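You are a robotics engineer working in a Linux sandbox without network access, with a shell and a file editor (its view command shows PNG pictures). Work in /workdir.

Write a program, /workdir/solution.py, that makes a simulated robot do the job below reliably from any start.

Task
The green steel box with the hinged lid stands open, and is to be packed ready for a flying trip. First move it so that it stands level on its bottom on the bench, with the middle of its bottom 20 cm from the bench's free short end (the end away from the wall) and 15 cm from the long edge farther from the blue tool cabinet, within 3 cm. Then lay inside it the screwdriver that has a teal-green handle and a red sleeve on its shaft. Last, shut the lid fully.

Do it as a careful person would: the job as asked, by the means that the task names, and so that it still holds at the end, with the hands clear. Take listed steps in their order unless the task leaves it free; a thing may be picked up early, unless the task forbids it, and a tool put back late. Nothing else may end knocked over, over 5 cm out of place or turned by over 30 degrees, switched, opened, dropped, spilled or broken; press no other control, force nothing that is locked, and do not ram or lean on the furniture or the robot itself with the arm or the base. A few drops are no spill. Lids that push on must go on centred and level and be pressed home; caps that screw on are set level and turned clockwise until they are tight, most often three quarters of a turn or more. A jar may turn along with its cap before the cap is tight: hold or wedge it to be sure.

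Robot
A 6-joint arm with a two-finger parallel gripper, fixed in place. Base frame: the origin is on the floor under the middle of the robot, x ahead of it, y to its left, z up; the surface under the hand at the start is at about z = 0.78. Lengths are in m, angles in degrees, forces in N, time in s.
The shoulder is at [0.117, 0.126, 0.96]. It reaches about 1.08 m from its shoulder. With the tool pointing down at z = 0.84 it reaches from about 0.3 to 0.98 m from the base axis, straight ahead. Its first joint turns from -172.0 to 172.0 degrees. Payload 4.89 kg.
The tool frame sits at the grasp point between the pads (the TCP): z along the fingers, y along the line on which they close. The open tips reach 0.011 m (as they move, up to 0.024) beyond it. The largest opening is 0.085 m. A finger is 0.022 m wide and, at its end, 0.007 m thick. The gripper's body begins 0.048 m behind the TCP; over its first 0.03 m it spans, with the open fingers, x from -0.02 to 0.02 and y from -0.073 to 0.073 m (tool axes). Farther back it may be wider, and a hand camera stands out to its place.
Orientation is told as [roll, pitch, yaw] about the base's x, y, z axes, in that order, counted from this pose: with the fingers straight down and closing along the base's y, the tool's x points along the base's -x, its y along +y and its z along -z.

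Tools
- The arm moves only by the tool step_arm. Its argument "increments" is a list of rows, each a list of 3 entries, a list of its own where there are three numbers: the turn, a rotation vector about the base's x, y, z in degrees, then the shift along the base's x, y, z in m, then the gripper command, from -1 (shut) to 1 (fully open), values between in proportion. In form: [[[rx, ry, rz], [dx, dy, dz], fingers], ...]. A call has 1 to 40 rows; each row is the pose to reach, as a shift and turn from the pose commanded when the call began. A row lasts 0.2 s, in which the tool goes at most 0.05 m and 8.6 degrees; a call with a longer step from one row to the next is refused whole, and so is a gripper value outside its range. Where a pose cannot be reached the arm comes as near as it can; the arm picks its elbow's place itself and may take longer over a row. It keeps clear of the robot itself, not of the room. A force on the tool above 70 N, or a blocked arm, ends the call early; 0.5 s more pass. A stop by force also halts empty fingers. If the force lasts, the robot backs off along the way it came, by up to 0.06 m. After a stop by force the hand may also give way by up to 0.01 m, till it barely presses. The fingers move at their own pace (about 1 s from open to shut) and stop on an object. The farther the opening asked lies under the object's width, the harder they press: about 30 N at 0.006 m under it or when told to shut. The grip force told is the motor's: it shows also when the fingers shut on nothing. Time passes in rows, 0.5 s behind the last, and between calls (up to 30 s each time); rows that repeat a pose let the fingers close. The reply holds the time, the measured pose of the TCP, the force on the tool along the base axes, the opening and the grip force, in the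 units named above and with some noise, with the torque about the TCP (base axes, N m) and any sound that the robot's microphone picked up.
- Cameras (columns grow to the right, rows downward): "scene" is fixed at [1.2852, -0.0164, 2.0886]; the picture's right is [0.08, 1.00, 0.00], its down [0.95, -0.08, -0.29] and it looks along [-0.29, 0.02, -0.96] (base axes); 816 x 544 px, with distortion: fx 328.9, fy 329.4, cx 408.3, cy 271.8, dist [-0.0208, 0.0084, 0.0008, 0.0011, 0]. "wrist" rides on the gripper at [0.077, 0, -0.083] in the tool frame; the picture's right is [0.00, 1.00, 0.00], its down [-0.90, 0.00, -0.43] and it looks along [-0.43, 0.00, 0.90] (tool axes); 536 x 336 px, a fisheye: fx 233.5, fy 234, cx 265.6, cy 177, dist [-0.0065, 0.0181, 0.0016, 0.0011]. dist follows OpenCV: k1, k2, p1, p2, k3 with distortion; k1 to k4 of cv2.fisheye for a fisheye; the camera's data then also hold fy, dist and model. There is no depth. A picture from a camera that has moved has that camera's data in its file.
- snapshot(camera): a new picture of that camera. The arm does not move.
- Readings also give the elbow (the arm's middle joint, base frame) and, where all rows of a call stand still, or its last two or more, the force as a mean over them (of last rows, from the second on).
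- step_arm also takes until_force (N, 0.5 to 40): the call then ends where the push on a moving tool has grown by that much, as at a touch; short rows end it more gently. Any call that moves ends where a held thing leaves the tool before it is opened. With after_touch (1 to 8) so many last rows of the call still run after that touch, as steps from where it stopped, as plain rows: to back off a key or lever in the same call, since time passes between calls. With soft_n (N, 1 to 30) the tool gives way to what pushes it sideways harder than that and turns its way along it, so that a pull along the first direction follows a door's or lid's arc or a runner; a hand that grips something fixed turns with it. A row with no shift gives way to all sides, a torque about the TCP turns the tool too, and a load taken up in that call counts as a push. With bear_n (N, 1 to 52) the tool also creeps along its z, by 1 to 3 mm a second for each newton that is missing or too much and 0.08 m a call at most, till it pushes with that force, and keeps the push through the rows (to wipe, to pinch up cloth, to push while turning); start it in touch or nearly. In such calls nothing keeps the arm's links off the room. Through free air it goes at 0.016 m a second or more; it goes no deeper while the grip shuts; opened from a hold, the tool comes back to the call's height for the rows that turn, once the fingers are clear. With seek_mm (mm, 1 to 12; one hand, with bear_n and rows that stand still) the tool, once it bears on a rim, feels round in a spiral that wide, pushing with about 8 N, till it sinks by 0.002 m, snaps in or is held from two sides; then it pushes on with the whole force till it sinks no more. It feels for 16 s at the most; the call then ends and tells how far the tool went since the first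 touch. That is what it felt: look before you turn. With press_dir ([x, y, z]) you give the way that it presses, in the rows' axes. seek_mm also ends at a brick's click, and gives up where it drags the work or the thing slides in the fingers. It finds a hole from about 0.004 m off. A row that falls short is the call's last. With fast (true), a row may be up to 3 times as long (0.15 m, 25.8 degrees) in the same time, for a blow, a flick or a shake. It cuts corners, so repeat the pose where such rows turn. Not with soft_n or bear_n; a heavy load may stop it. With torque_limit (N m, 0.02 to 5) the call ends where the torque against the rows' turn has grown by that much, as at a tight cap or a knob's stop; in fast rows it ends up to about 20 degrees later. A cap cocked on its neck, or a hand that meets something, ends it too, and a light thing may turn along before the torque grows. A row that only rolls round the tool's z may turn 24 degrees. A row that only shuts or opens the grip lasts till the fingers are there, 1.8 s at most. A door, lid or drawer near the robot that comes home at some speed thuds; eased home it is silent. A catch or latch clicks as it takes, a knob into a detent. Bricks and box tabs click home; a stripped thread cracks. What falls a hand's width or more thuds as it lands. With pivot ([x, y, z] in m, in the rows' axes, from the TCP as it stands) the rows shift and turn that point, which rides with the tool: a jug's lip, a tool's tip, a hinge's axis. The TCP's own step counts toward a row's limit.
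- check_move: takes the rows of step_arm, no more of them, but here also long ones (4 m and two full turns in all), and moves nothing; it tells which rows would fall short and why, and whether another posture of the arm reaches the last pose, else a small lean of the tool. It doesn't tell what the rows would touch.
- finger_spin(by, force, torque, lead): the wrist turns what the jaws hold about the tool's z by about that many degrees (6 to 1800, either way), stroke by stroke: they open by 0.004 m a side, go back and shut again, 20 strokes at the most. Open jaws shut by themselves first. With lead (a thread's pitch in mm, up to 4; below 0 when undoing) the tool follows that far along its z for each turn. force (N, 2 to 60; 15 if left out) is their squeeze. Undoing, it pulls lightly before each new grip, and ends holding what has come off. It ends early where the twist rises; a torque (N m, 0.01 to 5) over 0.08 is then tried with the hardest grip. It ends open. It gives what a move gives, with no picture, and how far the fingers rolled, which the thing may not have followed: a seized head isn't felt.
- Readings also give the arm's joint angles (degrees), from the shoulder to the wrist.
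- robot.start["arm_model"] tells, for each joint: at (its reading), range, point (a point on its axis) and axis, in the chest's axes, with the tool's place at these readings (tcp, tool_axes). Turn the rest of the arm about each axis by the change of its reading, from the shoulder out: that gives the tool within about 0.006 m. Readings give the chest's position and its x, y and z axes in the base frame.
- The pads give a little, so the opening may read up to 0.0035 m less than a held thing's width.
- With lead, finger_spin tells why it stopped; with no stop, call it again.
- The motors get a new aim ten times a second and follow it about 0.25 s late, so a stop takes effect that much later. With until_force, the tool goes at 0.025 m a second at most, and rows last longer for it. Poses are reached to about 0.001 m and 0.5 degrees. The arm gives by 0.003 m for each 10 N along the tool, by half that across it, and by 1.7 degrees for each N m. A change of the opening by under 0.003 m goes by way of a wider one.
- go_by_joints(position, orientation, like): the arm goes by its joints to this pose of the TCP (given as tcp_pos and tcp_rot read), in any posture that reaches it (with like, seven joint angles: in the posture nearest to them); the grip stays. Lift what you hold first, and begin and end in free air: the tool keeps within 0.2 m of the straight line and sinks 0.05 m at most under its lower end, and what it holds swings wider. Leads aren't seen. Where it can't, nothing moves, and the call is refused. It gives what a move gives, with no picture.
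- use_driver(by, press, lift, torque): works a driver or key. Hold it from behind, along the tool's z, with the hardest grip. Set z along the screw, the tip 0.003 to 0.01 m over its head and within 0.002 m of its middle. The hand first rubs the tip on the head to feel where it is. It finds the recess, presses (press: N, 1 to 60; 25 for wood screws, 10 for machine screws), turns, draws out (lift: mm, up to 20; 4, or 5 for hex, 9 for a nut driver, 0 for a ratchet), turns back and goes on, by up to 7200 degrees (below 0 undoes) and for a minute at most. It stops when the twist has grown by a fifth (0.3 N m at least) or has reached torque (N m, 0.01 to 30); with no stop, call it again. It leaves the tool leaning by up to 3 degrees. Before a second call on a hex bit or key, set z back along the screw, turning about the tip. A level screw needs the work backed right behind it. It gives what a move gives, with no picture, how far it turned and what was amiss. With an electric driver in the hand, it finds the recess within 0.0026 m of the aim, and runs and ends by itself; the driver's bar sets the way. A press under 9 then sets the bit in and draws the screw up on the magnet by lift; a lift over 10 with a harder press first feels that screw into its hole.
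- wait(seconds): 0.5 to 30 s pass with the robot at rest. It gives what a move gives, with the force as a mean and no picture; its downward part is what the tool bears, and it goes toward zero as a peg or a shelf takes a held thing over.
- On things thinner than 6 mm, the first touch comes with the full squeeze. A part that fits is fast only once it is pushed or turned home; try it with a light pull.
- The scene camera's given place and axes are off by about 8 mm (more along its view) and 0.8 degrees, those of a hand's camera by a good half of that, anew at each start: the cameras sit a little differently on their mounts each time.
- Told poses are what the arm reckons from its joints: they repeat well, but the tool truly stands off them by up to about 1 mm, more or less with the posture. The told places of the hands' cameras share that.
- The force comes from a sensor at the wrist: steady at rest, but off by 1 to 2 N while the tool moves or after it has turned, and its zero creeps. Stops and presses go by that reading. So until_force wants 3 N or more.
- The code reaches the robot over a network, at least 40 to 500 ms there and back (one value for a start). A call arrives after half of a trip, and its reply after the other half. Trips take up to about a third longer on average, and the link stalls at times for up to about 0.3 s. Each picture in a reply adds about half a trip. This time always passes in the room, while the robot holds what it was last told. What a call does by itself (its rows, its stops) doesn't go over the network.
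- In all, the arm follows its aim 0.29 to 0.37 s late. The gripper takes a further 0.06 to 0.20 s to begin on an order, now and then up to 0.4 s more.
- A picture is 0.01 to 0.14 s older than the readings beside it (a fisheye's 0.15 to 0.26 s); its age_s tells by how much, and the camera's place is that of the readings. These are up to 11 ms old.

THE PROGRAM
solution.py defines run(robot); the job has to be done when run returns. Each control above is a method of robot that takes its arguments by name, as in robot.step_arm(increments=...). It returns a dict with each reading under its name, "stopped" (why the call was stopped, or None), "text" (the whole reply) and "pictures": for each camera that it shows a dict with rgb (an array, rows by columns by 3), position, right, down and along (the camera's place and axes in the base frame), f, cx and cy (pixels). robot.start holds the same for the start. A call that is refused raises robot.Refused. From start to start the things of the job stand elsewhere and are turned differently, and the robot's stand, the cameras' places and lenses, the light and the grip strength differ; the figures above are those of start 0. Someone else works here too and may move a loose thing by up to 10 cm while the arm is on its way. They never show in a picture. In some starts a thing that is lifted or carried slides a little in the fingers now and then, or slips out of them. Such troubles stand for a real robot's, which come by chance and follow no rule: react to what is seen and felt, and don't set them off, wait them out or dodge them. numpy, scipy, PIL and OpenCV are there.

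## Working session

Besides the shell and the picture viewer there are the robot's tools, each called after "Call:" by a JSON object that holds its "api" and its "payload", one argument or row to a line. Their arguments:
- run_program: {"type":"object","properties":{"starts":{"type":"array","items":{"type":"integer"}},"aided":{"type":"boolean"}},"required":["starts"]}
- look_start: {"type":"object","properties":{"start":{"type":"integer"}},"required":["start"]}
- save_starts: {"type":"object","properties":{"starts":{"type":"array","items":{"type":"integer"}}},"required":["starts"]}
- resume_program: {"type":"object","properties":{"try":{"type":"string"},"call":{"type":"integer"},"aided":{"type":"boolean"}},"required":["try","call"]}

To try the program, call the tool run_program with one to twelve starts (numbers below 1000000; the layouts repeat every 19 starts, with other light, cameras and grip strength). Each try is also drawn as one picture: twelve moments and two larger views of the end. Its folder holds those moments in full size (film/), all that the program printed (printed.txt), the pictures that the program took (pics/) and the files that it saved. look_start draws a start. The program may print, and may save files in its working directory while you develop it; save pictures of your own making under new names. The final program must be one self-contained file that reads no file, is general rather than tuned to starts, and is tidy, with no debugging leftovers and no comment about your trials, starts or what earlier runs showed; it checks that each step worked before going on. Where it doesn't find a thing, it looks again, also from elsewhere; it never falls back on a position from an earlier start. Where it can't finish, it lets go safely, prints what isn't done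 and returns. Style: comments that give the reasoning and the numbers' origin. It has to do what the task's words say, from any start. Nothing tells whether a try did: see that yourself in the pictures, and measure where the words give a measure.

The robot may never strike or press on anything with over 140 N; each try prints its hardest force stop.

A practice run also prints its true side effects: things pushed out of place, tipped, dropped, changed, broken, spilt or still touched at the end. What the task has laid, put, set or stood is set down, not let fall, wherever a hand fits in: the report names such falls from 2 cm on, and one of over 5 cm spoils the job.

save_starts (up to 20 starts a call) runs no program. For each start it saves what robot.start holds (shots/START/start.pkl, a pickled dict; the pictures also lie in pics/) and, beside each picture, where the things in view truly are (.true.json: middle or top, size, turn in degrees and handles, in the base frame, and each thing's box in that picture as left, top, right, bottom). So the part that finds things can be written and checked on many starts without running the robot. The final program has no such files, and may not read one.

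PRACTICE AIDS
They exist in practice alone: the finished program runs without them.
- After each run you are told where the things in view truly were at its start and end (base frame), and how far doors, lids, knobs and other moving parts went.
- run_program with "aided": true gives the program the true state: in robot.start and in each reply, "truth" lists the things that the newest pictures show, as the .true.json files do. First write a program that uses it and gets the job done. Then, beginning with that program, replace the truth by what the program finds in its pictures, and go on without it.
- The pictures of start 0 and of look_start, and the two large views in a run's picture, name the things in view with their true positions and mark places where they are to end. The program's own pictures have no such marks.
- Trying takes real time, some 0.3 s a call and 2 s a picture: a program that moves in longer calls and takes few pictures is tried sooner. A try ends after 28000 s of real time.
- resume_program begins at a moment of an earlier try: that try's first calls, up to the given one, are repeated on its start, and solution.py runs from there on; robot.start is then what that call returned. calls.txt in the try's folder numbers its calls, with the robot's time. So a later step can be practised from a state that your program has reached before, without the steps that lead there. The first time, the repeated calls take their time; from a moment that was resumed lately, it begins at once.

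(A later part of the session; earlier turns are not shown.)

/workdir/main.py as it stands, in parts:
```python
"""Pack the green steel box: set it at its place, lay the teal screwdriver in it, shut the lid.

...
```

```bash
cd /workdir && cp main.py main_v4.py && cat > t13.py <<'EOF'
import sys,glob; from lg import *
import main as M
for r in sys.argv[1:]:
    ls=L(r); first={}; last={}
    track=[]
    for l in ls:
        D=th(l,'teal screwdriver')
        if D:
            p=(tuple(np.round(D['centre'],3).tolist()),D['yaw'])
            if not track or np.linalg.norm(np.subtract(p[0],track[-1][1][0]))>0.004: track.append((l['read']['time_s'],p,l['tag'].split('/')[-1]))
    print(r); [print('   ',t) for t in track]
EOF
python3 t13.py 022_start105 022_start106 022_start107 028_start111; for r in 022_start105 022_start107 028_start111; do echo $r; grep -E "pack_driver', 'go|check_held|left the tool" runs/$r/moves.txt | cut -c1-125 | sed -n 2,6p; done
```

```text
022_start105
    (4.2, ((0.552, 0.512, 0.791), 77.0), 'lookouts')
    (157.5, ((0.569, 0.611, 0.791), 76.0), 'look_at_driver')
    (186.6, ((0.604, 0.153, 0.791), -2.0), 'check_box')
    (236.1, ((0.606, 0.143, 0.821), 0.0), 'check_box')
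    (252.6, ((0.607, -0.004, 0.795), 0.0), 'look_at_box')
022_start106
    (4.5, ((0.602, 0.462, 0.791), 77.0), 'lookouts')
    (108.4, ((0.589, 0.41, 0.791), 77.0), 'grip_driver')
    (149.5, ((0.576, 0.362, 0.791), 77.0), 'look_at_driver')
    (181.4, ((0.656, 0.1, 0.821), 0.0), 'check_box')
    (201.2, ((0.654, -0.051, 0.795), -1.0), 'look_at_box')
    (253.2, ((0.657, -0.048, 0.795), 0.0), 'look_at_box')
022_start107
    (3.9, ((0.602, 0.462, 0.791), 77.0), 'lookouts')
    (182.8, ((0.623, 0.582, 0.791), 77.0), 'look_at_driver')
    (212.0, ((0.659, 0.111, 0.791), -1.0), 'check_box')
    (287.6, ((0.654, 0.098, 0.821), 0.0), 'check_box')
    (304.2, ((0.654, -0.051, 0.795), 0.0), 'look_at_box')
028_start111
    (4.8, ((0.602, 0.512, 0.791), 77.0), 'lookouts')
    (154.3, ((0.62, 0.611, 0.791), 76.0), 'look_at_driver')
    (189.8, ((0.582, 0.611, 0.791), 108.0), 'look_at_box')
    (229.2, ((0.597, 0.626, 0.791), 108.0), 'look_at_driver')
    (262.9, ((0.653, 0.152, 0.821), 0.0), 'check_box')
    (282.3, ((0.655, 0.004, 0.795), 0.0), 'look_at_box')
022_start105
['pack_driver', 'go'] 177.1 [0.5588, 0.5763, 0.8367] [-0.1, 0.3, 76.1] [0.2, 0.6, -1.8] 0.0252  []
['check_held', 'settle'] 178.2 [0.5589, 0.5763, 0.8366] [-0.1, 0.3, 76.1] [0.4, 0.7, -2.5] 0.0252  []
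['pack_driver', 'go'] 182.4 [0.5235, 0.259, 0.8361] [0.0, 0.1, 76.2] [0.4, -0.4, -1.1] 0.0252  []
['pack_driver', 'go'] 185.4 [0.5693, 0.143, 0.8361] [0.2, 0.0, 0.7] [1.6, 1.1, 2.1] 0.0  []
['check_held', 'settle'] 188.2 [0.5693, 0.1431, 0.8361] [0.2, -0.1, 0.8] [1.5, 0.9, 1.9] 0.0  []
022_start107
['pack_driver', 'go'] 202.2 [0.6149, 0.5466, 0.8356] [0.0, -0.1, 76.8] [0.3, -1.0, -1.0] 0.0252  []
['check_held', 'settle'] 203.5 [0.6149, 0.5467, 0.8355] [0.0, -0.1, 76.8] [0.1, -0.4, -1.3] 0.0252  []
['pack_driver', 'go'] 207.5 [0.5789, 0.2427, 0.8365] [0.0, -0.1, 76.8] [-0.5, -0.7, -1.3] 0.0252  []
['pack_driver', 'go'] 210.7 [0.622, 0.0978, 0.8369] [-0.1, -0.5, -0.7] [0.6, 0.8, 0.0] 0.0244  []
['check_held', 'settle'] 213.7 [0.6219, 0.098, 0.8367] [-0.1, -0.4, -0.6] [0.4, 0.6, 0.5] 0.0  []
028_start111
['pack_driver', 'go'] 176.4 [0.6106, 0.5756, 0.8364] [0.4, 0.1, 76.4] [-0.3, -0.2, -0.3] 0.0  []
['check_held', 'settle'] 177.8 [0.6105, 0.5756, 0.8363] [0.4, 0.1, 76.4] [-0.2, 0.4, -1.1] 0.0  []
['pack_driver', 'go'] 193.2 [0.667, 0.3106, 1.12] [-0.1, -0.2, 0.2] [-0.2, 2.2, -3.6] 0.0852  []
['pack_driver', 'go'] 251.1 [0.6074, 0.5932, 0.836] [0.2, -0.2, 108.0] [-0.3, -0.4, -1.2] 0.0252  []
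['check_held', 'settle'] 252.6 [0.6075, 0.5932, 0.8359] [0.2, -0.2, 108.0] [-0.3, -0.4, -1.2] 0.0252  []
```

```bash
cd /workdir && ls && wc -l main.py && sed -n 1,420p main.py
```

```text
aided1.py
aided2.py
cal.py
cmp.py
col.py
dev_tail.py
dump.py
ev.py
evd.py
geo_x.py
h_far.py
h_mix.py
h_wall.py
lg.py
light.npy
main.py
main_v1.py
main_v2.py
main_v3.py
main_v4.py
mont.py
motion_x.py
mounts.pkl
pics
runs
see.py
sh.py
sheet.py
shots
solution.py
start0
t1.py
t10.py
t11.py
t12.py
t13.py
t2.py
t3.py
t4.py
t5.py
t6.py
t7.py
t8.py
t9.py
1152 main.py
"""Pack the green steel box: set it at its place, lay the teal screwdriver in it, shut the lid.

Everything is found with the wrist camera. After a survey of the bench the program looks at the
box from above, does the first step that is still open, and looks again. So every step is checked
before the next begins, and whatever has been moved or has slipped meanwhile is put right.

Lengths are in m, angles in degrees, forces in N; places are in the robot's base frame.
"""
import math
from collections import namedtuple

import cv2
import numpy as np
from scipy.optimize import least_squares, minimize
from scipy.spatial.transform import Rotation

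# ---- The task ----
BENCH_Z = 0.78
FROM_END, FROM_EDGE = 0.20, 0.15
# The task allows 3 cm and sight is good to about 7 mm. The box is set down to the tighter figure,
# so that the small shifts from packing it stay within the wider one.
PLACING_LIMIT, PLACED_LIMIT = 0.012, 0.020

# ---- The box, as measured. Its x runs along the hinge, its y towards the hinge. ----
BOX_HALF = np.array([0.105, 0.070])
BOX_HEIGHT = 0.075
SHEET = 0.003                                # thickness of walls and bottom
RIM_Z = BENCH_Z + BOX_HEIGHT
HINGE = np.array([0.0, 0.0715, 0.076])       # from the middle of the bottom
LID_SIZE = np.array([0.105, 0.1415, 0.004])  # half length, width from the hinge, thickness
LID_BAR = np.array([0.0, 0.117, 0.030])      # the bar of its handle, in the lid's axes
LID_OPEN = 105.0                             # the lid rests against its stop here
BALANCE = 0.020                              # the open lid draws the centre of mass this far along y

# ---- The screwdriver, as measured. Places count from its middle towards the tip. ----
AXIS_Z = BENCH_Z + 0.011                     # it lies on a handle 22 mm thick
HANDLE_AT, HANDLE_SIZE = -0.039, (0.062, 0.026)
SLEEVE_AT = 0.015
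SLEEVE_CONTRAST = 6
HANDLE_GRIP = -0.036                         # about its centre of mass
SHAFT_GRIPS = (0.058, 0.050, 0.042)          # a 22 mm finger fits between sleeve and tip

# ---- The hand ----
WIDE = 0.085
TIP_REACH = 0.0245                           # nearly shut, the tips reach this far past the TCP
WALL_GRIP_Z = RIM_Z - 0.015                  # the whole of the pads on the box's wall
TRAVEL_Z = 1.07                              # tips 5 cm over the top of the open lid
TOUCH = 5.0                                  # well over the 1 to 2 N that the sensor errs in motion
DOWN = (0, 0, 0)

# Places to look from. The first three see the same stretch of bench with the hand turned
# differently, which calibrating needs; the others cover the rest of the arm's reach.
LOOKOUTS = (((0.60, 0.30, 1.10), (0, 0, -70)), ((0.66, 0.22, 1.15), (0, 0, 0)),
            ((0.62, 0.12, 1.12), (0, 0, 90)), ((0.80, -0.05, 1.15), (0, -15, 0)),
            ((0.50, -0.10, 1.15), (0, 0, -30)), ((0.52, 0.45, 1.08), (0, 0, 40)),
            ((0.74, 0.42, 1.10), (0, -10, 20)))

Box = namedtuple('Box', 'x y yaw lid')
Driver = namedtuple('Driver', 'middle yaw')  # yaw: the way that its tip points
Grip = namedtuple('Grip', 'at lean')         # where along the screwdriver; the hand's roll about it


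class Retry(Exception):
    """A step did not go as planned: free the hand, look again and go on from there."""


class GiveUp(Exception):
    """The job can't be finished."""


# ---------------------------------------------------------------- geometry

def vec(x, y, z):
    return np.array([x, y, z], float)


def at_z(point, z):
    return vec(point[0], point[1], z)


def apart(a, b):
    """Distance on the level."""
    return math.hypot(a[0] - b[0], a[1] - b[1])


def heading(yaw):
    return vec(math.cos(math.radians(yaw)), math.sin(math.radians(yaw)), 0)


def bearing(direction):
    return math.degrees(math.atan2(direction[1], direction[0]))


def wrap(angle, period=360):
    return (angle + period / 2) % period - period / 2


def within_wrist(yaw, position):
    """The last joint has under a full turn. Its middle is about at the bearing of the hand."""
    return bearing(position) + wrap(yaw - bearing(position))


def turned(axes, angles):
    return Rotation.from_euler(axes, angles, degrees=True).as_matrix()


def tool_axes(angles):
    return turned('xyz', angles) @ np.diag([-1.0, 1.0, -1.0])


def lid_axes(angle):
    """In the box's axes: along the hinge, from the hinge to the free edge, out of the lid's top."""
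    c, s = math.cos(math.radians(angle)), math.sin(math.radians(angle))
    return np.array([[1, 0, 0], [0, -c, s], [0, s, c]]).T


def lid_bar(box, angle):
    """Where the middle of the lid's handle is with the lid at that angle."""
    return at_z(box, BENCH_Z) + turned('z', box.yaw) @ (HINGE + lid_axes(angle) @ LID_BAR)


def grid(middle, half, cell, yaw=0):
    """Points on a level rectangle; rows advance along yaw, columns to the left of it."""
    ahead, left = (cell * np.arange(-round(h / cell), round(h / cell) + 1) for h in half)
    return middle + ahead[:, None, None] * heading(yaw) + left[None, :, None] * heading(yaw + 90)


def hits_block(origin, rays, low, high):
    """Which of the rays (3 by n) pass through the block between the corners low and high."""
    with np.errstate(divide='ignore', invalid='ignore'):
        a = np.float32(low - origin)[:, None] / rays
        b = np.float32(high - origin)[:, None] / rays
    return np.maximum(a, b).min(0) > np.maximum(np.minimum(a, b).max(0), 0)


def morph(mask, operation, size):
    disc = cv2.getStructuringElement(cv2.MORPH_ELLIPSE, (size, size))
    return cv2.morphologyEx(mask.astype(np.uint8), operation, disc) > 0


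def patches(mask, least, most=math.inf):
    """The connected parts of a mask that have that many cells, the largest first."""
    count, labels, stats, _ = cv2.connectedComponentsWithStats(mask.astype(np.uint8))
    sizes = stats[:, cv2.CC_STAT_AREA]
    return [labels == i for i in np.argsort(-sizes) if i and least <= sizes[i] <= most]


# ---------------------------------------------------------------- the wrist camera

class Camera:
    """The fisheye that took a picture. mount corrects its told place (m) and turn (rad)."""

    def __init__(self, picture, mount):
        told = np.array([picture[axis] for axis in ('right', 'down', 'along')]).T
        told = Rotation.from_matrix(told)
        self.origin = picture['position'] + told.apply(mount[:3])
        self.axes = (told * Rotation.from_rotvec(mount[3:])).as_matrix()
        self.focal = np.array([picture['f'], picture['fy']])
        self.centre = np.array([picture['cx'], picture['cy']])
        self.dist = picture['dist']

    def bend(self, angle):
        return angle * (1 + sum(k * angle ** (2 * i + 2) for i, k in enumerate(self.dist)))

    def project(self, points):
        local = (points - self.origin) @ self.axes
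        radius = np.maximum(np.hypot(local[..., 0], local[..., 1]), 1e-9)
        scale = self.bend(np.arctan2(radius, local[..., 2])) / radius
        return self.centre + self.focal * local[..., :2] * scale[..., None]

    def rays_through(self, pixels):
        offset = (pixels - self.centre) / self.focal
        radius = np.maximum(np.linalg.norm(offset, axis=-1, keepdims=True), 1e-9)
        table = np.linspace(0, 1.5, 300)
        angle = np.interp(radius, self.bend(table), table)
        return np.concatenate([offset * np.sin(angle) / radius, np.cos(angle)], -1) @ self.axes.T

    def meet_level(self, rays, z):
        return self.origin + rays * (z - self.origin[2]) / rays[..., 2:]


class View(Camera):
    """A picture with true colours, each pixel's ray, and which pixels show the room."""

    def __init__(self, picture, readings, mount, gain):
        super().__init__(picture, mount)
        self.picture, self.readings = picture, readings
        self.rgb = np.float32(picture['rgb'] * gain)
        rows, columns = self.rgb.shape[:2]
        pixels = np.stack(np.meshgrid(np.arange(columns), np.arange(rows)), -1)
        self.rays = np.float32(self.rays_through(pixels))
        self.hand = self.hand_outline()
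        # Outside the lens's circle the picture is black; the deepest shadow still reads about 30.
        lens = morph(cv2.blur(picture['rgb'].max(2), (3, 3)) > 14, cv2.MORPH_ERODE, 7)
        self.clear = lens & ~self.hand

    def hand_outline(self):
        """Each finger with its links is a wedge that widens back from the tip."""
        axes = tool_axes(self.readings['tcp_rot'])
        origin, rays = (self.origin - self.readings['tcp_pos']) @ axes, self.rays @ axes
        half = self.readings['opening'] / 2
        tip = 0.026 - 0.013 * (2 * half / WIDE) ** 2   # the tips swing back as they open
        hand = np.zeros(rays.shape[:2], bool)
        for x in (-0.012, 0.002, 0.016):               # cuts through the fingers' width
            cut = origin + rays * (x - origin[0]) / np.minimum(rays[..., :1], -1e-6)
            side, back = abs(cut[..., 1]), tip - cut[..., 2]
            inner = half - 0.002 - 0.4 * np.maximum(back - 0.04, 0)
            hand |= (back > 0) & (side > inner) & (side < half + 0.006 + 0.6 * back)
        return hand

    def channels(self, blur):
        return np.moveaxis(cv2.GaussianBlur(self.rgb, (0, 0), blur), -1, 0)

    def sample(self, image, points):
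        """An image of this view's size, read off at a grid of points: a map seen from above."""
        pixels = np.float32(self.project(points))
        return cv2.remap(np.float32(image), pixels[..., 0], pixels[..., 1], cv2.INTER_LINEAR)


def white_gain(views):
    """Factors for red, green and blue that undo the colour cast. The hand is a neutral grey."""
    pixels = np.concatenate([v.picture['rgb'][morph(v.hand, cv2.MORPH_ERODE, 25)] for v in views])
    pixels = pixels[(pixels[:, 1] > 20) & (pixels[:, 1] < 110)].astype(float)
    tints = pixels / pixels[:, 1:2]
    grey = pixels[abs(tints - np.median(tints, 0)).max(1) < 0.1].mean(0)
    return grey[1] / grey


def shared_features(views, middle):
    """For each two views, the pixels at which both show the same spot of the bench."""
    cell = 0.0012                                      # about a pixel's size on the bench
    points = grid(middle, (0.36, 0.48), cell)
    sift = cv2.SIFT_create(contrastThreshold=0.008)    # low enough for the bench's scratches
    found = []
    for index, view in enumerate(views):
        grey = np.uint8(np.clip(view.sample(view.rgb.mean(2), points), 0, 255))
        seen = morph(view.sample(view.clear, points) > 0.5, cv2.MORPH_ERODE, 15)
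        keys = list({key.pt: key for key in sift.detect(grey, np.uint8(seen))}.values())
        for key in keys:
            key.angle = 0                              # all the maps lie the same way up
        if len(keys) > 1:
            keys, looks = sift.compute(grey, keys)
            spots = points[0, 0] + cell * np.array([(k.pt[1], k.pt[0], 0) for k in keys])
            found.append((index, spots, view.project(spots), looks))
    pairs = []
    for n, (i, spots_i, pixels_i, looks_i) in enumerate(found):
        for j, spots_j, pixels_j, looks_j in found[:n]:
            near = np.uint8(np.linalg.norm(spots_i[:, None] - spots_j, axis=-1) < 0.035)
            good = [m[0] for m in cv2.BFMatcher().knnMatch(looks_i, looks_j, 2, mask=near)
                    if len(m) == 2 and m[0].distance < 0.7 * m[1].distance]
            if len(good) >= 20:
                pairs.append((i, j, pixels_i[[m.queryIdx for m in good]],
                              pixels_j[[m.trainIdx for m in good]]))
    return pairs


def calibrate(views, middle):
    """How the camera truly sits on its mount: so that all views agree about the bench's marks."""
    pairs = shared_features(views, middle)
    if len(pairs) < 2:
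        return None

    def misfit(mount, noise):
        cameras = [Camera(view.picture, mount) for view in views]
        errors = [mount[:3] / 0.005, mount[3:] / 0.008]    # how far off the mount usually is
        for i, j, pixels_i, pixels_j in pairs:
            rays_i, rays_j = cameras[i].rays_through(pixels_i), cameras[j].rays_through(pixels_j)
            gap = cameras[i].meet_level(rays_i, BENCH_Z) - cameras[j].meet_level(rays_j, BENCH_Z)
            # A mark on top of a thing is displaced only along the parallax. Taken apart like
            # this, the robust loss drops that half of it and keeps the other.
            parallax = rays_i / rays_i[:, 2:] - rays_j / rays_j[:, 2:]
            parallax /= np.linalg.norm(parallax, axis=1, keepdims=True)
            errors += [(gap * parallax).sum(1) / noise, np.cross(gap, parallax)[:, 2] / noise]
        return np.concatenate(errors)

    mount = np.zeros(6)
    for noise in (0.003, 0.0007):
        mount = least_squares(misfit, mount, args=(noise,), loss='cauchy', x_scale=0.005).x
    return mount


# ---------------------------------------------------------------- finding the bench

class Bench:
    """The bench's free end and long edges, as distances along its own directions."""

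    def __init__(self, yaw, end, right, left):
        self.yaw, self.end, self.right, self.left = yaw, end, right, left
        self.along, self.across = heading(yaw), heading(yaw + 90)

    def depth(self, points):
        """How far inside the nearest edge the points lie."""
        side = points @ self.across
        return np.minimum.reduce([points @ self.along - self.end, side - self.right, self.left - side])


def find_bench(views, middle):
    """The three straight lines where the tan floor gives way to the dark top.

    An end with floor beyond it is the free one.
    """
    cell = 0.002
    points = grid(middle, (0.5, 0.7), cell)
    slope, looks = np.zeros(points.shape), np.zeros(points.shape[:2])
    for view in views:
        r, g, b = view.channels(0.5)
        # Green exceeds blue by 25 and more on the floor and by about 10 on the bench. The box,
        # known by more green than red, is left out.
        floor = cv2.GaussianBlur(view.sample(np.clip((g - b - 10) / 15, 0, 1), points), (0, 0), 1.5)
        seen = morph(view.sample(view.clear & (r > g - 2), points) > 0.5, cv2.MORPH_ERODE, 7)
        slope[..., :2] += np.stack(np.gradient(floor), -1) * seen[..., None]
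        looks += seen
    slope /= np.maximum(looks, 1)[..., None]
    sloping = abs(slope).max(-1) > 0.01
    points, slope = points[sloping], slope[sloping]

    def best_edge(inward):
        """The length and place of the longest edge square to that direction."""
        places = points @ inward
        bins = np.round((places - places.min()) / cell).astype(int)
        votes = np.convolve(np.bincount(bins, -slope @ inward), [.5, 1, 1, 1, 1, 1, .5], 'same')
        return cell * votes.max(), places.min() + cell * votes.argmax()

    yaws = np.arange(-30, 30.1, 0.5)
    edges = np.array([[best_edge(heading(yaw + turn)) for turn in (0, 90, -90)] for yaw in yaws])
    best = edges[..., 0].sum(1).argmax()
    lengths, (end, right, left) = edges[best].T
    # Nothing on the bench has a straight tan border 12 cm long.
    return Bench(yaws[best], end, right, -left) if lengths.min() > 0.12 and -left - right > 0.4 else None


def find_goal(views, bench):
    """Where the box belongs. The cabinet is the one large deep blue thing beside the bench.

    The task leaves the box's heading free. It is set with its hinge to the near edge, so that it
    opens towards the tools and the screwdriver need not be lifted high over the lid.
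    """
    on_right = on_left = 0
    for view in views:
        r, g, b = view.channels(0.5)
        blue = (b - r > 0.35 * b) & (b - g > 0.25 * b) & (b > 50) & (view.rays[..., 2] < -0.1)
        side = view.meet_level(view.rays[blue], BENCH_Z) @ bench.across
        on_right += (side < bench.right).sum()
        on_left += (side > bench.left).sum()
    if max(on_right, on_left) < 100 + 3 * min(on_right, on_left):
        return None
    side, turn = (bench.right + FROM_EDGE, 180) if on_left > on_right else (bench.left - FROM_EDGE, 0)
    middle = (bench.end + FROM_END) * bench.along + side * bench.across
    return Box(middle[0], middle[1], bench.yaw + turn, LID_OPEN)


# ---------------------------------------------------------------- finding the box

def box_colour(view):
    """Per pixel 1 for the box's olive green, -1 for other colours, 0 where one can't tell.

    Deep shadow has no colour and so counts for neither side.
    """
    r, g, b = view.channels(0.8)
    olive = np.clip(np.minimum(g - r, g - b - 0.13 * (g - 45)) / 5, -1, 1)
    olive[(g > 1.45 * r) | ~view.clear] = 0    # vivid greens are things that may hide the box
    return olive


def box_patch(view):
    """The largest olive patch, less thin things like propellers; None if there is none."""
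    found = patches(morph(box_colour(view) > 0.5, cv2.MORPH_OPEN, 7), 300)
    return found[0] if found else None


def spot_box(views):
    """About where the box stands, by the view that shows the most of it."""
    seen = [(view, patch) for view in views if (patch := box_patch(view)) is not None]
    if not seen:
        return None
    view, patch = max(seen, key=lambda pair: pair[1].sum())
    ray = view.rays[patch].mean(0)
    return view.meet_level(ray, RIM_Z) if ray[2] < -0.3 else None


def box_outline(origin, rays, box):
    """Which of the rays (3 by n) meet the box or its lid."""
    axes, lid = turned('z', box[2]), lid_axes(box[3])
    origin, rays = (origin - at_z(box, BENCH_Z)) @ axes, np.float32(axes.T) @ rays
    return (hits_block(origin, rays, vec(*-BOX_HALF, 0), vec(*BOX_HALF, BOX_HEIGHT))
            | hits_block((origin - HINGE) @ lid, np.float32(lid.T) @ rays,
                         vec(-LID_SIZE[0], 0, 0), LID_SIZE))


def gap_to_box(points, box):
    """Level distance from the box. The open lid and its handle add 7 cm on the hinge's side."""
    local = (points - at_z(box, 0)) @ turned('z', box.yaw)
    outside = abs(local[..., :2] - [0, 0.035]) - BOX_HALF - [0, 0.035]
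    return np.linalg.norm(np.maximum(outside, 0), axis=-1)


def fit_box(views, guesses):
    """The pose whose outline takes in the most olive and the least else; None if it fits ill."""
    colours = [box_colour(view) for view in views]

    def improve(starts, stride, size):
        some = np.s_[::stride, ::stride]
        data = [(view.origin, view.rays[some][view.clear[some]].T.copy(),
                 cv2.blur(colour, (stride | 1, stride | 1))[some][view.clear[some]])
                for view, colour in zip(views, colours)]
        # 2.5 mm of shift and a degree of turn move the outline about equally far.
        simplex = size * np.vstack([np.zeros(4), np.diag([1, 1, 400, 400])])
        fits = [minimize(lambda box: -sum(c @ box_outline(o, d, box) for o, d, c in data), start,
                         method='Nelder-Mead',
                         options=dict(initial_simplex=simplex + start, xatol=0.1, fatol=2, maxfev=250))
                for start in starts]
        return min(fits, key=lambda fit: fit.fun).x

    box = improve(guesses, 6, 0.02)
    # A simplex tends to stall in the valley along which shift and lid angle make up for each
    # other, so it is set up afresh several times, to both sides.
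    for stride, size in ((3, -0.008), (3, 0.006), (2, -0.004), (2, 0.002)):
        box = improve([box], stride, size)
    for view, colour in zip(views, colours):
        inside = box_outline(view.origin, view.rays.reshape(-1, 3).T, box).reshape(colour.shape)
```

```bash
cd /workdir && sed -n 420,800p main.py
```

```text
        inside = box_outline(view.origin, view.rays.reshape(-1, 3).T, box).reshape(colour.shape)
        inside &= view.clear
        patch = box_patch(view)
        # The handle and a screwdriver inside make up a few hundredths of other colours.
        if inside.sum() < 2000 or (colour[inside] < -0.8).mean() > 0.08:
            return None
        if patch is not None and (patch & ~inside).sum() > 0.05 * inside.sum():
            return None
    return Box(box[0], box[1], wrap(box[2]), max(box[3], 0.0))


def find_box(view, last):
    """The box in a view from above, tried first where it was last seen."""
    box = fit_box([view], [last]) if last else None
    spot = spot_box([view])
    if box is None and spot is not None:
        box = fit_box([view], [Box(*(spot - 0.03 * heading(yaw + 90))[:2], yaw, lid)
                               for yaw in range(0, 360, 45) for lid in (LID_OPEN, 5)])
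    if box is None or box.lid > 15:
        return box

    # Shut, its outline doesn't show which side the hinge is on, but the bare steel handle does.
    def olive_at_bar(box):
        return view.sample(box_colour(view), grid(lid_bar(box, 0), (0.03, 0.002), 0.002, box.yaw)).mean()

    return min(box, box._replace(yaw=wrap(box.yaw + 180)), key=olive_at_bar)


# ---------------------------------------------------------------- finding the screwdriver

def teal_pixels(view):
    """Green and blue about level and well over red; the blue tools have more blue than that."""
    r, g, b = view.channels(0.6)
    return ((g - r > np.maximum(0.19 * g, 12)) & (b - r > 0.55 * (g - r)) & (b - r < 1.12 * (g - r))
            & view.clear)


def find_sleeve(view, handle):
    """The reddest thin streak in line with the handle's points: (its contrast, the screwdriver).

    Glare can wash the sleeve out to pale pink, so it is compared with what lies to both sides.
    """
    r, g, b = view.channels(0.6)
    redness = np.maximum(r - g - np.maximum(g - b, 0), 0)      # less for orange and brass
    best = 0, None
    for yaw in np.arange(0, 360, 1.5):
        if (handle @ heading(yaw + 90)).std() > 0.009:
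            continue
        # The sleeve begins at the handle's end; 30 mm long, it is taken in 2 mm steps.
        strip = grid(handle.mean(0) + 0.050 * heading(yaw), (0.030, 0.006), 0.002, yaw)
        levels = view.sample(redness, strip)
        streak = levels[:, 2:5].mean(1) - np.maximum(levels[:, 0], levels[:, -1])
        contrast = np.convolve(streak, np.ones(15) / 15, 'valid')
        if contrast.max() > best[0]:
            sleeve = strip[7 + contrast.argmax(), 3]
            best = contrast.max(), Driver(sleeve - SLEEVE_AT * heading(yaw), wrap(yaw))
    return best


def find_driver(view, near, reach):
    """A teal handle with a red sleeve in line with it, lying within reach of a place."""
    cell = max(0.0006, reach / 450)
    points = grid(at_z(near, AXIS_Z), (reach, reach), cell)
    teal = morph(view.sample(teal_pixels(view), points) > 0.5, cv2.MORPH_CLOSE, 3)
    # From above the handle covers 14 cm2; it may be partly hidden.
    found = [find_sleeve(view, points[patch]) for patch in patches(teal, 3e-4 / cell**2, 26e-4 / cell**2)]
    contrast, driver = max(found, key=lambda pair: pair[0], default=(0, None))
    return driver if contrast > SLEEVE_CONTRAST else None


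def driver_in_box(view, box):
    """Whether teal shows over the box's bottom, as much as a fifth of the handle."""
    cell = 0.001
    points = grid(at_z(box, AXIS_Z + SHEET), BOX_HALF - SHEET, cell, box.yaw)
    return view.sample(teal_pixels(view), points).sum() * cell**2 > 3e-4


# ---------------------------------------------------------------- room on the bench

def map_things(view, points, driver, bench):
    """On a grid: 1 where anything but the screwdriver lies, 0 on bare bench, 0.3 where unseen."""
    cell = apart(points[0, 0], points[0, 1])
    # Things have sharp outlines, of 12 grey levels a pixel and more. Glare and shadows are soft,
    # and opening the picture takes out the thin bright scratches.
    plain = cv2.GaussianBlur(cv2.morphologyEx(view.rgb, cv2.MORPH_OPEN, np.ones((3, 3))), (0, 0), 1.1)
    slope = np.hypot(*np.gradient(plain, axis=(0, 1))).max(-1)
    labels = cv2.connectedComponents(np.uint8(slope > 7))[1]
    outlines = view.sample(np.isin(labels, labels[slope > 12]), points) > 0.5
    seen = view.sample(morph(view.clear, cv2.MORPH_ERODE, 9), points) > 0.5
    on_bench = bench.depth(points) > 0.012
    local = abs((points - driver.middle) @ turned('z', driver.yaw) - vec(HANDLE_AT, 0, 0))[..., :2]
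    blur = 5 * cell
    itself = (local < np.divide(HANDLE_SIZE, 2) + blur).all(-1) | (local < [0.11 + blur, 0.003 + blur]).all(-1)
    things = morph(outlines & seen & on_bench & ~itself, cv2.MORPH_CLOSE, round(0.016 / cell) | 1)
    for hollow in patches(~things, 1, 12e-4 / cell**2):    # the plain tops of thick things
        things |= hollow
    return np.float32(morph(things, cv2.MORPH_ERODE, 3) & ~itself) + 0.3 * np.float32(on_bench & ~seen)


class Surroundings:
    """What lies round the screwdriver, and where that leaves room for the hand.

    Places are (ahead, left) from the screwdriver's middle; overlaps with things are in mm2.
    """
    HALF = (0.24, 0.19)

    def __init__(self, view, driver, bench, box, felt):
        self.driver, self.bench, self.box = driver, bench, box
        points = grid(at_z(driver.middle, BENCH_Z + 0.005), self.HALF, 0.001, driver.yaw)
        self.things = map_things(view, points, driver, bench)
        self.things[gap_to_box(points, box) == 0] = 1
        for spot in felt:
            self.things[np.linalg.norm((points - spot)[..., :2], axis=-1) < 0.010] = 1
        self.sums = cv2.integral(self.things)

    def place(self, ahead, left):
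        return self.driver.middle + ahead * heading(self.driver.yaw) + left * heading(self.driver.yaw + 90)

    def under(self, ahead, left, size):
        """The overlap with a rectangle of that length and width."""
        rows, columns = (np.clip(np.round(1000 * (half + middle + np.array([-0.5, 0.5]) * extent)),
                                 0, 2000 * half).astype(int)
                         for half, middle, extent in zip(self.HALF, (ahead, left), size))
        return np.diff(np.diff(self.sums[np.ix_(rows, columns)], axis=0), axis=1).item()

    def upright_fits(self, ahead, left):
        """At the height of the box's rim the hand spans 22 mm along and 70 mm to each side."""
        middle = np.linspace(self.place(ahead, left - 0.048), self.place(ahead, left + 0.048), 5)
        return gap_to_box(middle, self.box).min() > 0.022

    def beside_handle(self, ahead=0.0, left=0.0, spare=0.0):
        """Open fingers at the handle take up 12 to 34 mm on each side of its axis."""
        if not self.upright_fits(HANDLE_GRIP + ahead, left):
            return math.inf
        return sum(self.under(HANDLE_GRIP + ahead, left + side, (0.026 + 2 * spare, 0.022 + 2 * spare))
                   for side in (-0.023, 0.023))

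    def shaft_grip(self):
        """Where fingers on the shaft have the most room, and how the hand must lean there."""
        at = min(SHAFT_GRIPS, key=lambda at: self.under(at, 0, (0.026, 0.050)))
        if self.upright_fits(at, 0):
            return Grip(at, 0)
        # The hand's flank slopes by 28 degrees, so leaning that much it stands flush with a wall.
        right, left = (gap_to_box(self.place(at, side), self.box) for side in (-0.03, 0.03))
        return Grip(at, 28 if right > left else -28)

    def best_slide(self):
        """The shift, by the shaft, that frees the handle best, and what is then in the way."""
        at, options = self.shaft_grip().at, [(math.inf, math.inf, None)]
        for ahead in np.arange(-0.12, 0.131, 0.01):
            for left in np.arange(-0.08, 0.081, 0.005):
                # The weight is in the handle, which has to stay well on the bench.
                if self.bench.depth(self.place(HANDLE_AT + ahead, left)) < 0.05:
                    continue
                on_way = max(self.under(at + part * ahead, part * left, (0.026, 0.036))
                             + self.under(HANDLE_AT + part * ahead, part * left, HANDLE_SIZE)
                             for part in np.linspace(0.1, 1, 10))
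                overlap = on_way + self.beside_handle(ahead, left)
                # Among free places one with room to spare is better, and then a near one.
                rank = overlap + 0.2 * self.beside_handle(ahead, left, 0.008) + 200 * math.hypot(ahead, left)
                options.append((rank, overlap, self.place(ahead, left) - self.driver.middle))
        _, overlap, shift = min(options, key=lambda option: option[0])
        return shift, overlap


def plan_route(view, driver, bench, box, start, end):
    """A corner for the way between two poses (x, y, yaw) of the screwdriver's handle.

    It keeps its heading up to the corner and turns after it. The way is chosen to lead over bare
    bench and clear of the edges, where a slip does no harm. None if the box bars every way.
    """
    cell = 0.002
    points = grid(at_z((start + end) / 2, BENCH_Z + 0.005), (0.45, 0.45), cell)
    # A short fall ends within 2 or 3 cm; one off the bench can't be made good.
    harm = map_things(view, points, driver, bench) + 3 * (bench.depth(points) < 0.05)
    harm = cv2.GaussianBlur(np.float32(harm), (0, 0), 0.015 / cell)

    def harm_at(places):
        cells = np.clip(np.round((places - points[0, 0]) / cell).astype(int), 0, len(harm) - 1)
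        return harm[cells[..., 0], cells[..., 1]]

    corners = points[25:-25:10, 25:-25:10].reshape(-1, 3).copy()
    corners[:, 2] = start[2]
    cost = np.zeros(len(corners))
    for a, b in ((start, corners), (corners, end)):
        poses = np.linspace(a + 0 * b, b, 40)
        turn = np.radians(poses[..., 2])
        handle = poses * [1, 1, 0]
        shaft = handle + 0.09 * np.stack([np.cos(turn), np.sin(turn), 0 * turn], -1)
        length = np.linalg.norm((b - a) * [1, 1, 0.001], axis=-1)    # a degree is like a millimetre
        cost += length * (harm_at(handle) + 0.3 * harm_at(shaft) + 0.05).mean(0)
        cost[np.minimum(gap_to_box(handle, box) - 0.025, gap_to_box(shaft, box) - 0.002).min(0) < 0] = np.inf
    return corners[cost.argmin()] if np.isfinite(cost.min()) else None


# ---------------------------------------------------------------- moving the arm

class Arm:
    """Moves to poses given as a position and [roll, pitch, yaw]."""

    def __init__(self, robot):
        self.robot, self.readings, self.grip = robot, robot.start, 1.0

    @property
    def position(self):
        return np.array(self.readings['tcp_pos'])

    @property
    def angles(self):
        return np.array(self.readings['tcp_rot'])

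    @property
    def opening(self):
        return self.readings['opening']

    def rows(self, poses):
        back = tool_axes(self.angles).T
        return [[Rotation.from_matrix(tool_axes(angles) @ back).as_rotvec(degrees=True).tolist(),
                 (position - self.position).tolist(), self.grip] for position, angles in poses]

    def reaches(self, *poses):
        return 'fall short' not in self.robot.check_move(increments=self.rows(poses))['text']

    def follow(self, poses, **options):
        """One row for each pose, 40 to a call. Tells whether they all ran."""
        for first in range(0, len(poses), 40):
            self.readings = self.robot.step_arm(increments=self.rows(poses[first:first + 40]), **options)
            if self.readings['stopped']:
                return False
        return True

    def lines(self, corners, step):
        """Poses on straight lines through the corners, at most step and 7 degrees apart."""
        corners = [np.r_[position, angles[:2], within_wrist(angles[2], position)]
                   for position, angles in [(self.position, self.angles), *corners]]
        poses = []
        for start, end in zip(corners, corners[1:]):
            shift, turn = np.linalg.norm((end - start).reshape(2, 3), axis=1)
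            count = math.ceil(max(shift / step, turn / 7, 1))
            poses += [(pose[:3], pose[3:]) for pose in np.linspace(start, end, count + 1)[1:]]
        return poses

    def go(self, position, angles=None, opening=None, step=0.04, via=()):
        """A move through free air."""
        if opening is not None:
            self.grip = 2 * opening / WIDE - 1
        end = position, self.angles if angles is None else angles
        if not self.follow(self.lines([*via, end], step)):
            raise Retry(f'a move was cut short ({self.readings["stopped"]})')
        if np.linalg.norm(self.position - position) > 0.012:
            raise Retry('the arm fell short of its aim')

    def feel(self, position, angles=None, force=TOUCH, step=0.005):
        """A slow move that ends at a touch. Tells whether the way was free."""
        end = position, self.angles if angles is None else angles
        return self.follow(self.lines([end], step), until_force=force)

    def rise(self, z=TRAVEL_Z):
        if self.position[2] < z - 0.005:
            self.go(at_z(self.position, z), step=0.03)

    def fingers(self, opening):
        """Opens to that width; 0 grips."""
        self.grip = 2 * opening / WIDE - 1
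        # Word of a thing that has slipped out can come late and cut this call short.
        if not self.follow([(self.position, self.angles)]):
            self.follow([(self.position, self.angles)])

    def settle(self):
        """Fresh readings at rest; by then a picture, being a little old, shows this pose too."""
        self.readings = self.robot.wait(seconds=0.5)
        return self.readings


# ---------------------------------------------------------------- the job

class Job:
    def __init__(self, robot):
        self.robot, self.arm = robot, Arm(robot)
        self.mount, self.gain = np.zeros(6), np.ones(3)
        self.bench = self.goal = None
        self.box = self.box_spot = self.driver = None    # as last seen
        self.felt = []                                   # where fingers came down on something
        self.searches = 0                                # for the screwdriver, that came to nothing
        self.let_go = None                               # how to get the hand free just now
        self.placed = self.packed = self.shut = False

    # ---- looking ----

    def look(self):
        readings = self.arm.settle()
        picture = self.robot.snapshot(camera='wrist')['pictures']['wrist']
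        return View(picture, readings, self.mount, self.gain)

    def lookouts(self):
        for position, angles in LOOKOUTS:
            self.arm.rise()
            self.arm.go(np.array(position), angles, WIDE)
            yield self.look()

    def survey(self):
        """Calibrates the camera and finds the bench, the goal, and about where the things are."""
        middle = at_z(np.mean([position for position, _ in LOOKOUTS[:3]], 0), BENCH_Z)
        views = []
        for view in self.lookouts():
            views.append(view)
            mount = calibrate(views, middle) if len(views) >= 3 else None
            if mount is None:
                continue
            self.mount, self.gain = mount, white_gain(views)
            views = [View(v.picture, v.readings, self.mount, self.gain) for v in views]
            self.bench = find_bench(views, middle)
            self.goal = find_goal(views, self.bench) if self.bench else None
            if self.goal is not None:
                self.box_spot = spot_box(views)
                self.driver = self.spot_driver(views)
                return
        raise GiveUp("the bench's edges and the cabinet could not be made out")

    @staticmethod
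    def spot_driver(views):
        found = (find_driver(view, view.readings['tcp_pos'], 0.45) for view in views)
        return next((driver for driver in found if driver), None)

    def look_at_box(self):
        """Finds the box from above, and returns that view."""
        others = self.lookouts()
        for _ in range(len(LOOKOUTS) + 3):
            if self.box_spot is None:
                view = next(others, None)
                if view is None:
                    break
                self.box_spot = spot_box([view])
                continue
            # The camera sits behind the fingers, so the hand goes a little past the box. Where
            # that is too far out, it leans to look ahead instead.
            aim = self.box_spot
            short = max(aim[0] + 0.03 - 0.84, 0)
            self.arm.rise()
            self.arm.go(vec(aim[0] + 0.03 - short, aim[1], 1.12), (0, -min(70 * short, 25), 0), WIDE)
            view = self.look()
            box = find_box(view, self.box)
            self.box_spot = at_z(box, RIM_Z) if box else spot_box([view])
            if box and apart(box, aim) < 0.06:
                self.box = box
                return view
            if not box and self.box_spot is not None and apart(self.box_spot, aim) < 0.03:
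                self.box_spot = None
        raise GiveUp('the box was not found standing on the bench')

    def check_box(self):
        """A look from close by. It sees too little of the lid to tell its angle."""
        view = self.look()
        seen = fit_box([view], [self.box])
        if not seen or apart(seen, self.box) > 0.010 or abs(wrap(seen.yaw - self.box.yaw)) > 5:
            raise Retry('the box is no longer where it was')
        return view, seen._replace(lid=self.box.lid)

    def look_at_driver(self):
        """Finds the screwdriver from above, the hand in line with it, and returns that view."""
        others = self.lookouts()
        for _ in range(len(LOOKOUTS) + 3):
            if self.driver is None:
                view = next(others, None)
                if view is None:
                    break
                self.driver = self.spot_driver([view])
                continue
            aim = self.driver
            over = aim.middle + 0.03 * heading(aim.yaw)
            # Within 25 cm of the box the hand has to stay over the height of the lid.
            if min(apart(over, self.box), apart(self.arm.position, self.box)) < 0.25:
                self.arm.rise()
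                self.arm.go(at_z(over, TRAVEL_Z), (0, 0, aim.yaw), WIDE)
            self.arm.go(at_z(over, 0.96 if apart(over, self.box) > 0.25 else TRAVEL_Z), (0, 0, aim.yaw), WIDE)
            view = self.look()
            self.driver = find_driver(view, aim.middle, 0.2)
            if self.driver and apart(self.driver.middle, aim.middle) < 0.03 and abs(wrap(self.driver.yaw - aim.yaw)) < 20:
                return view
        # It may have fallen into the box, so that gets another look before a second search.
        self.searches += 1
```

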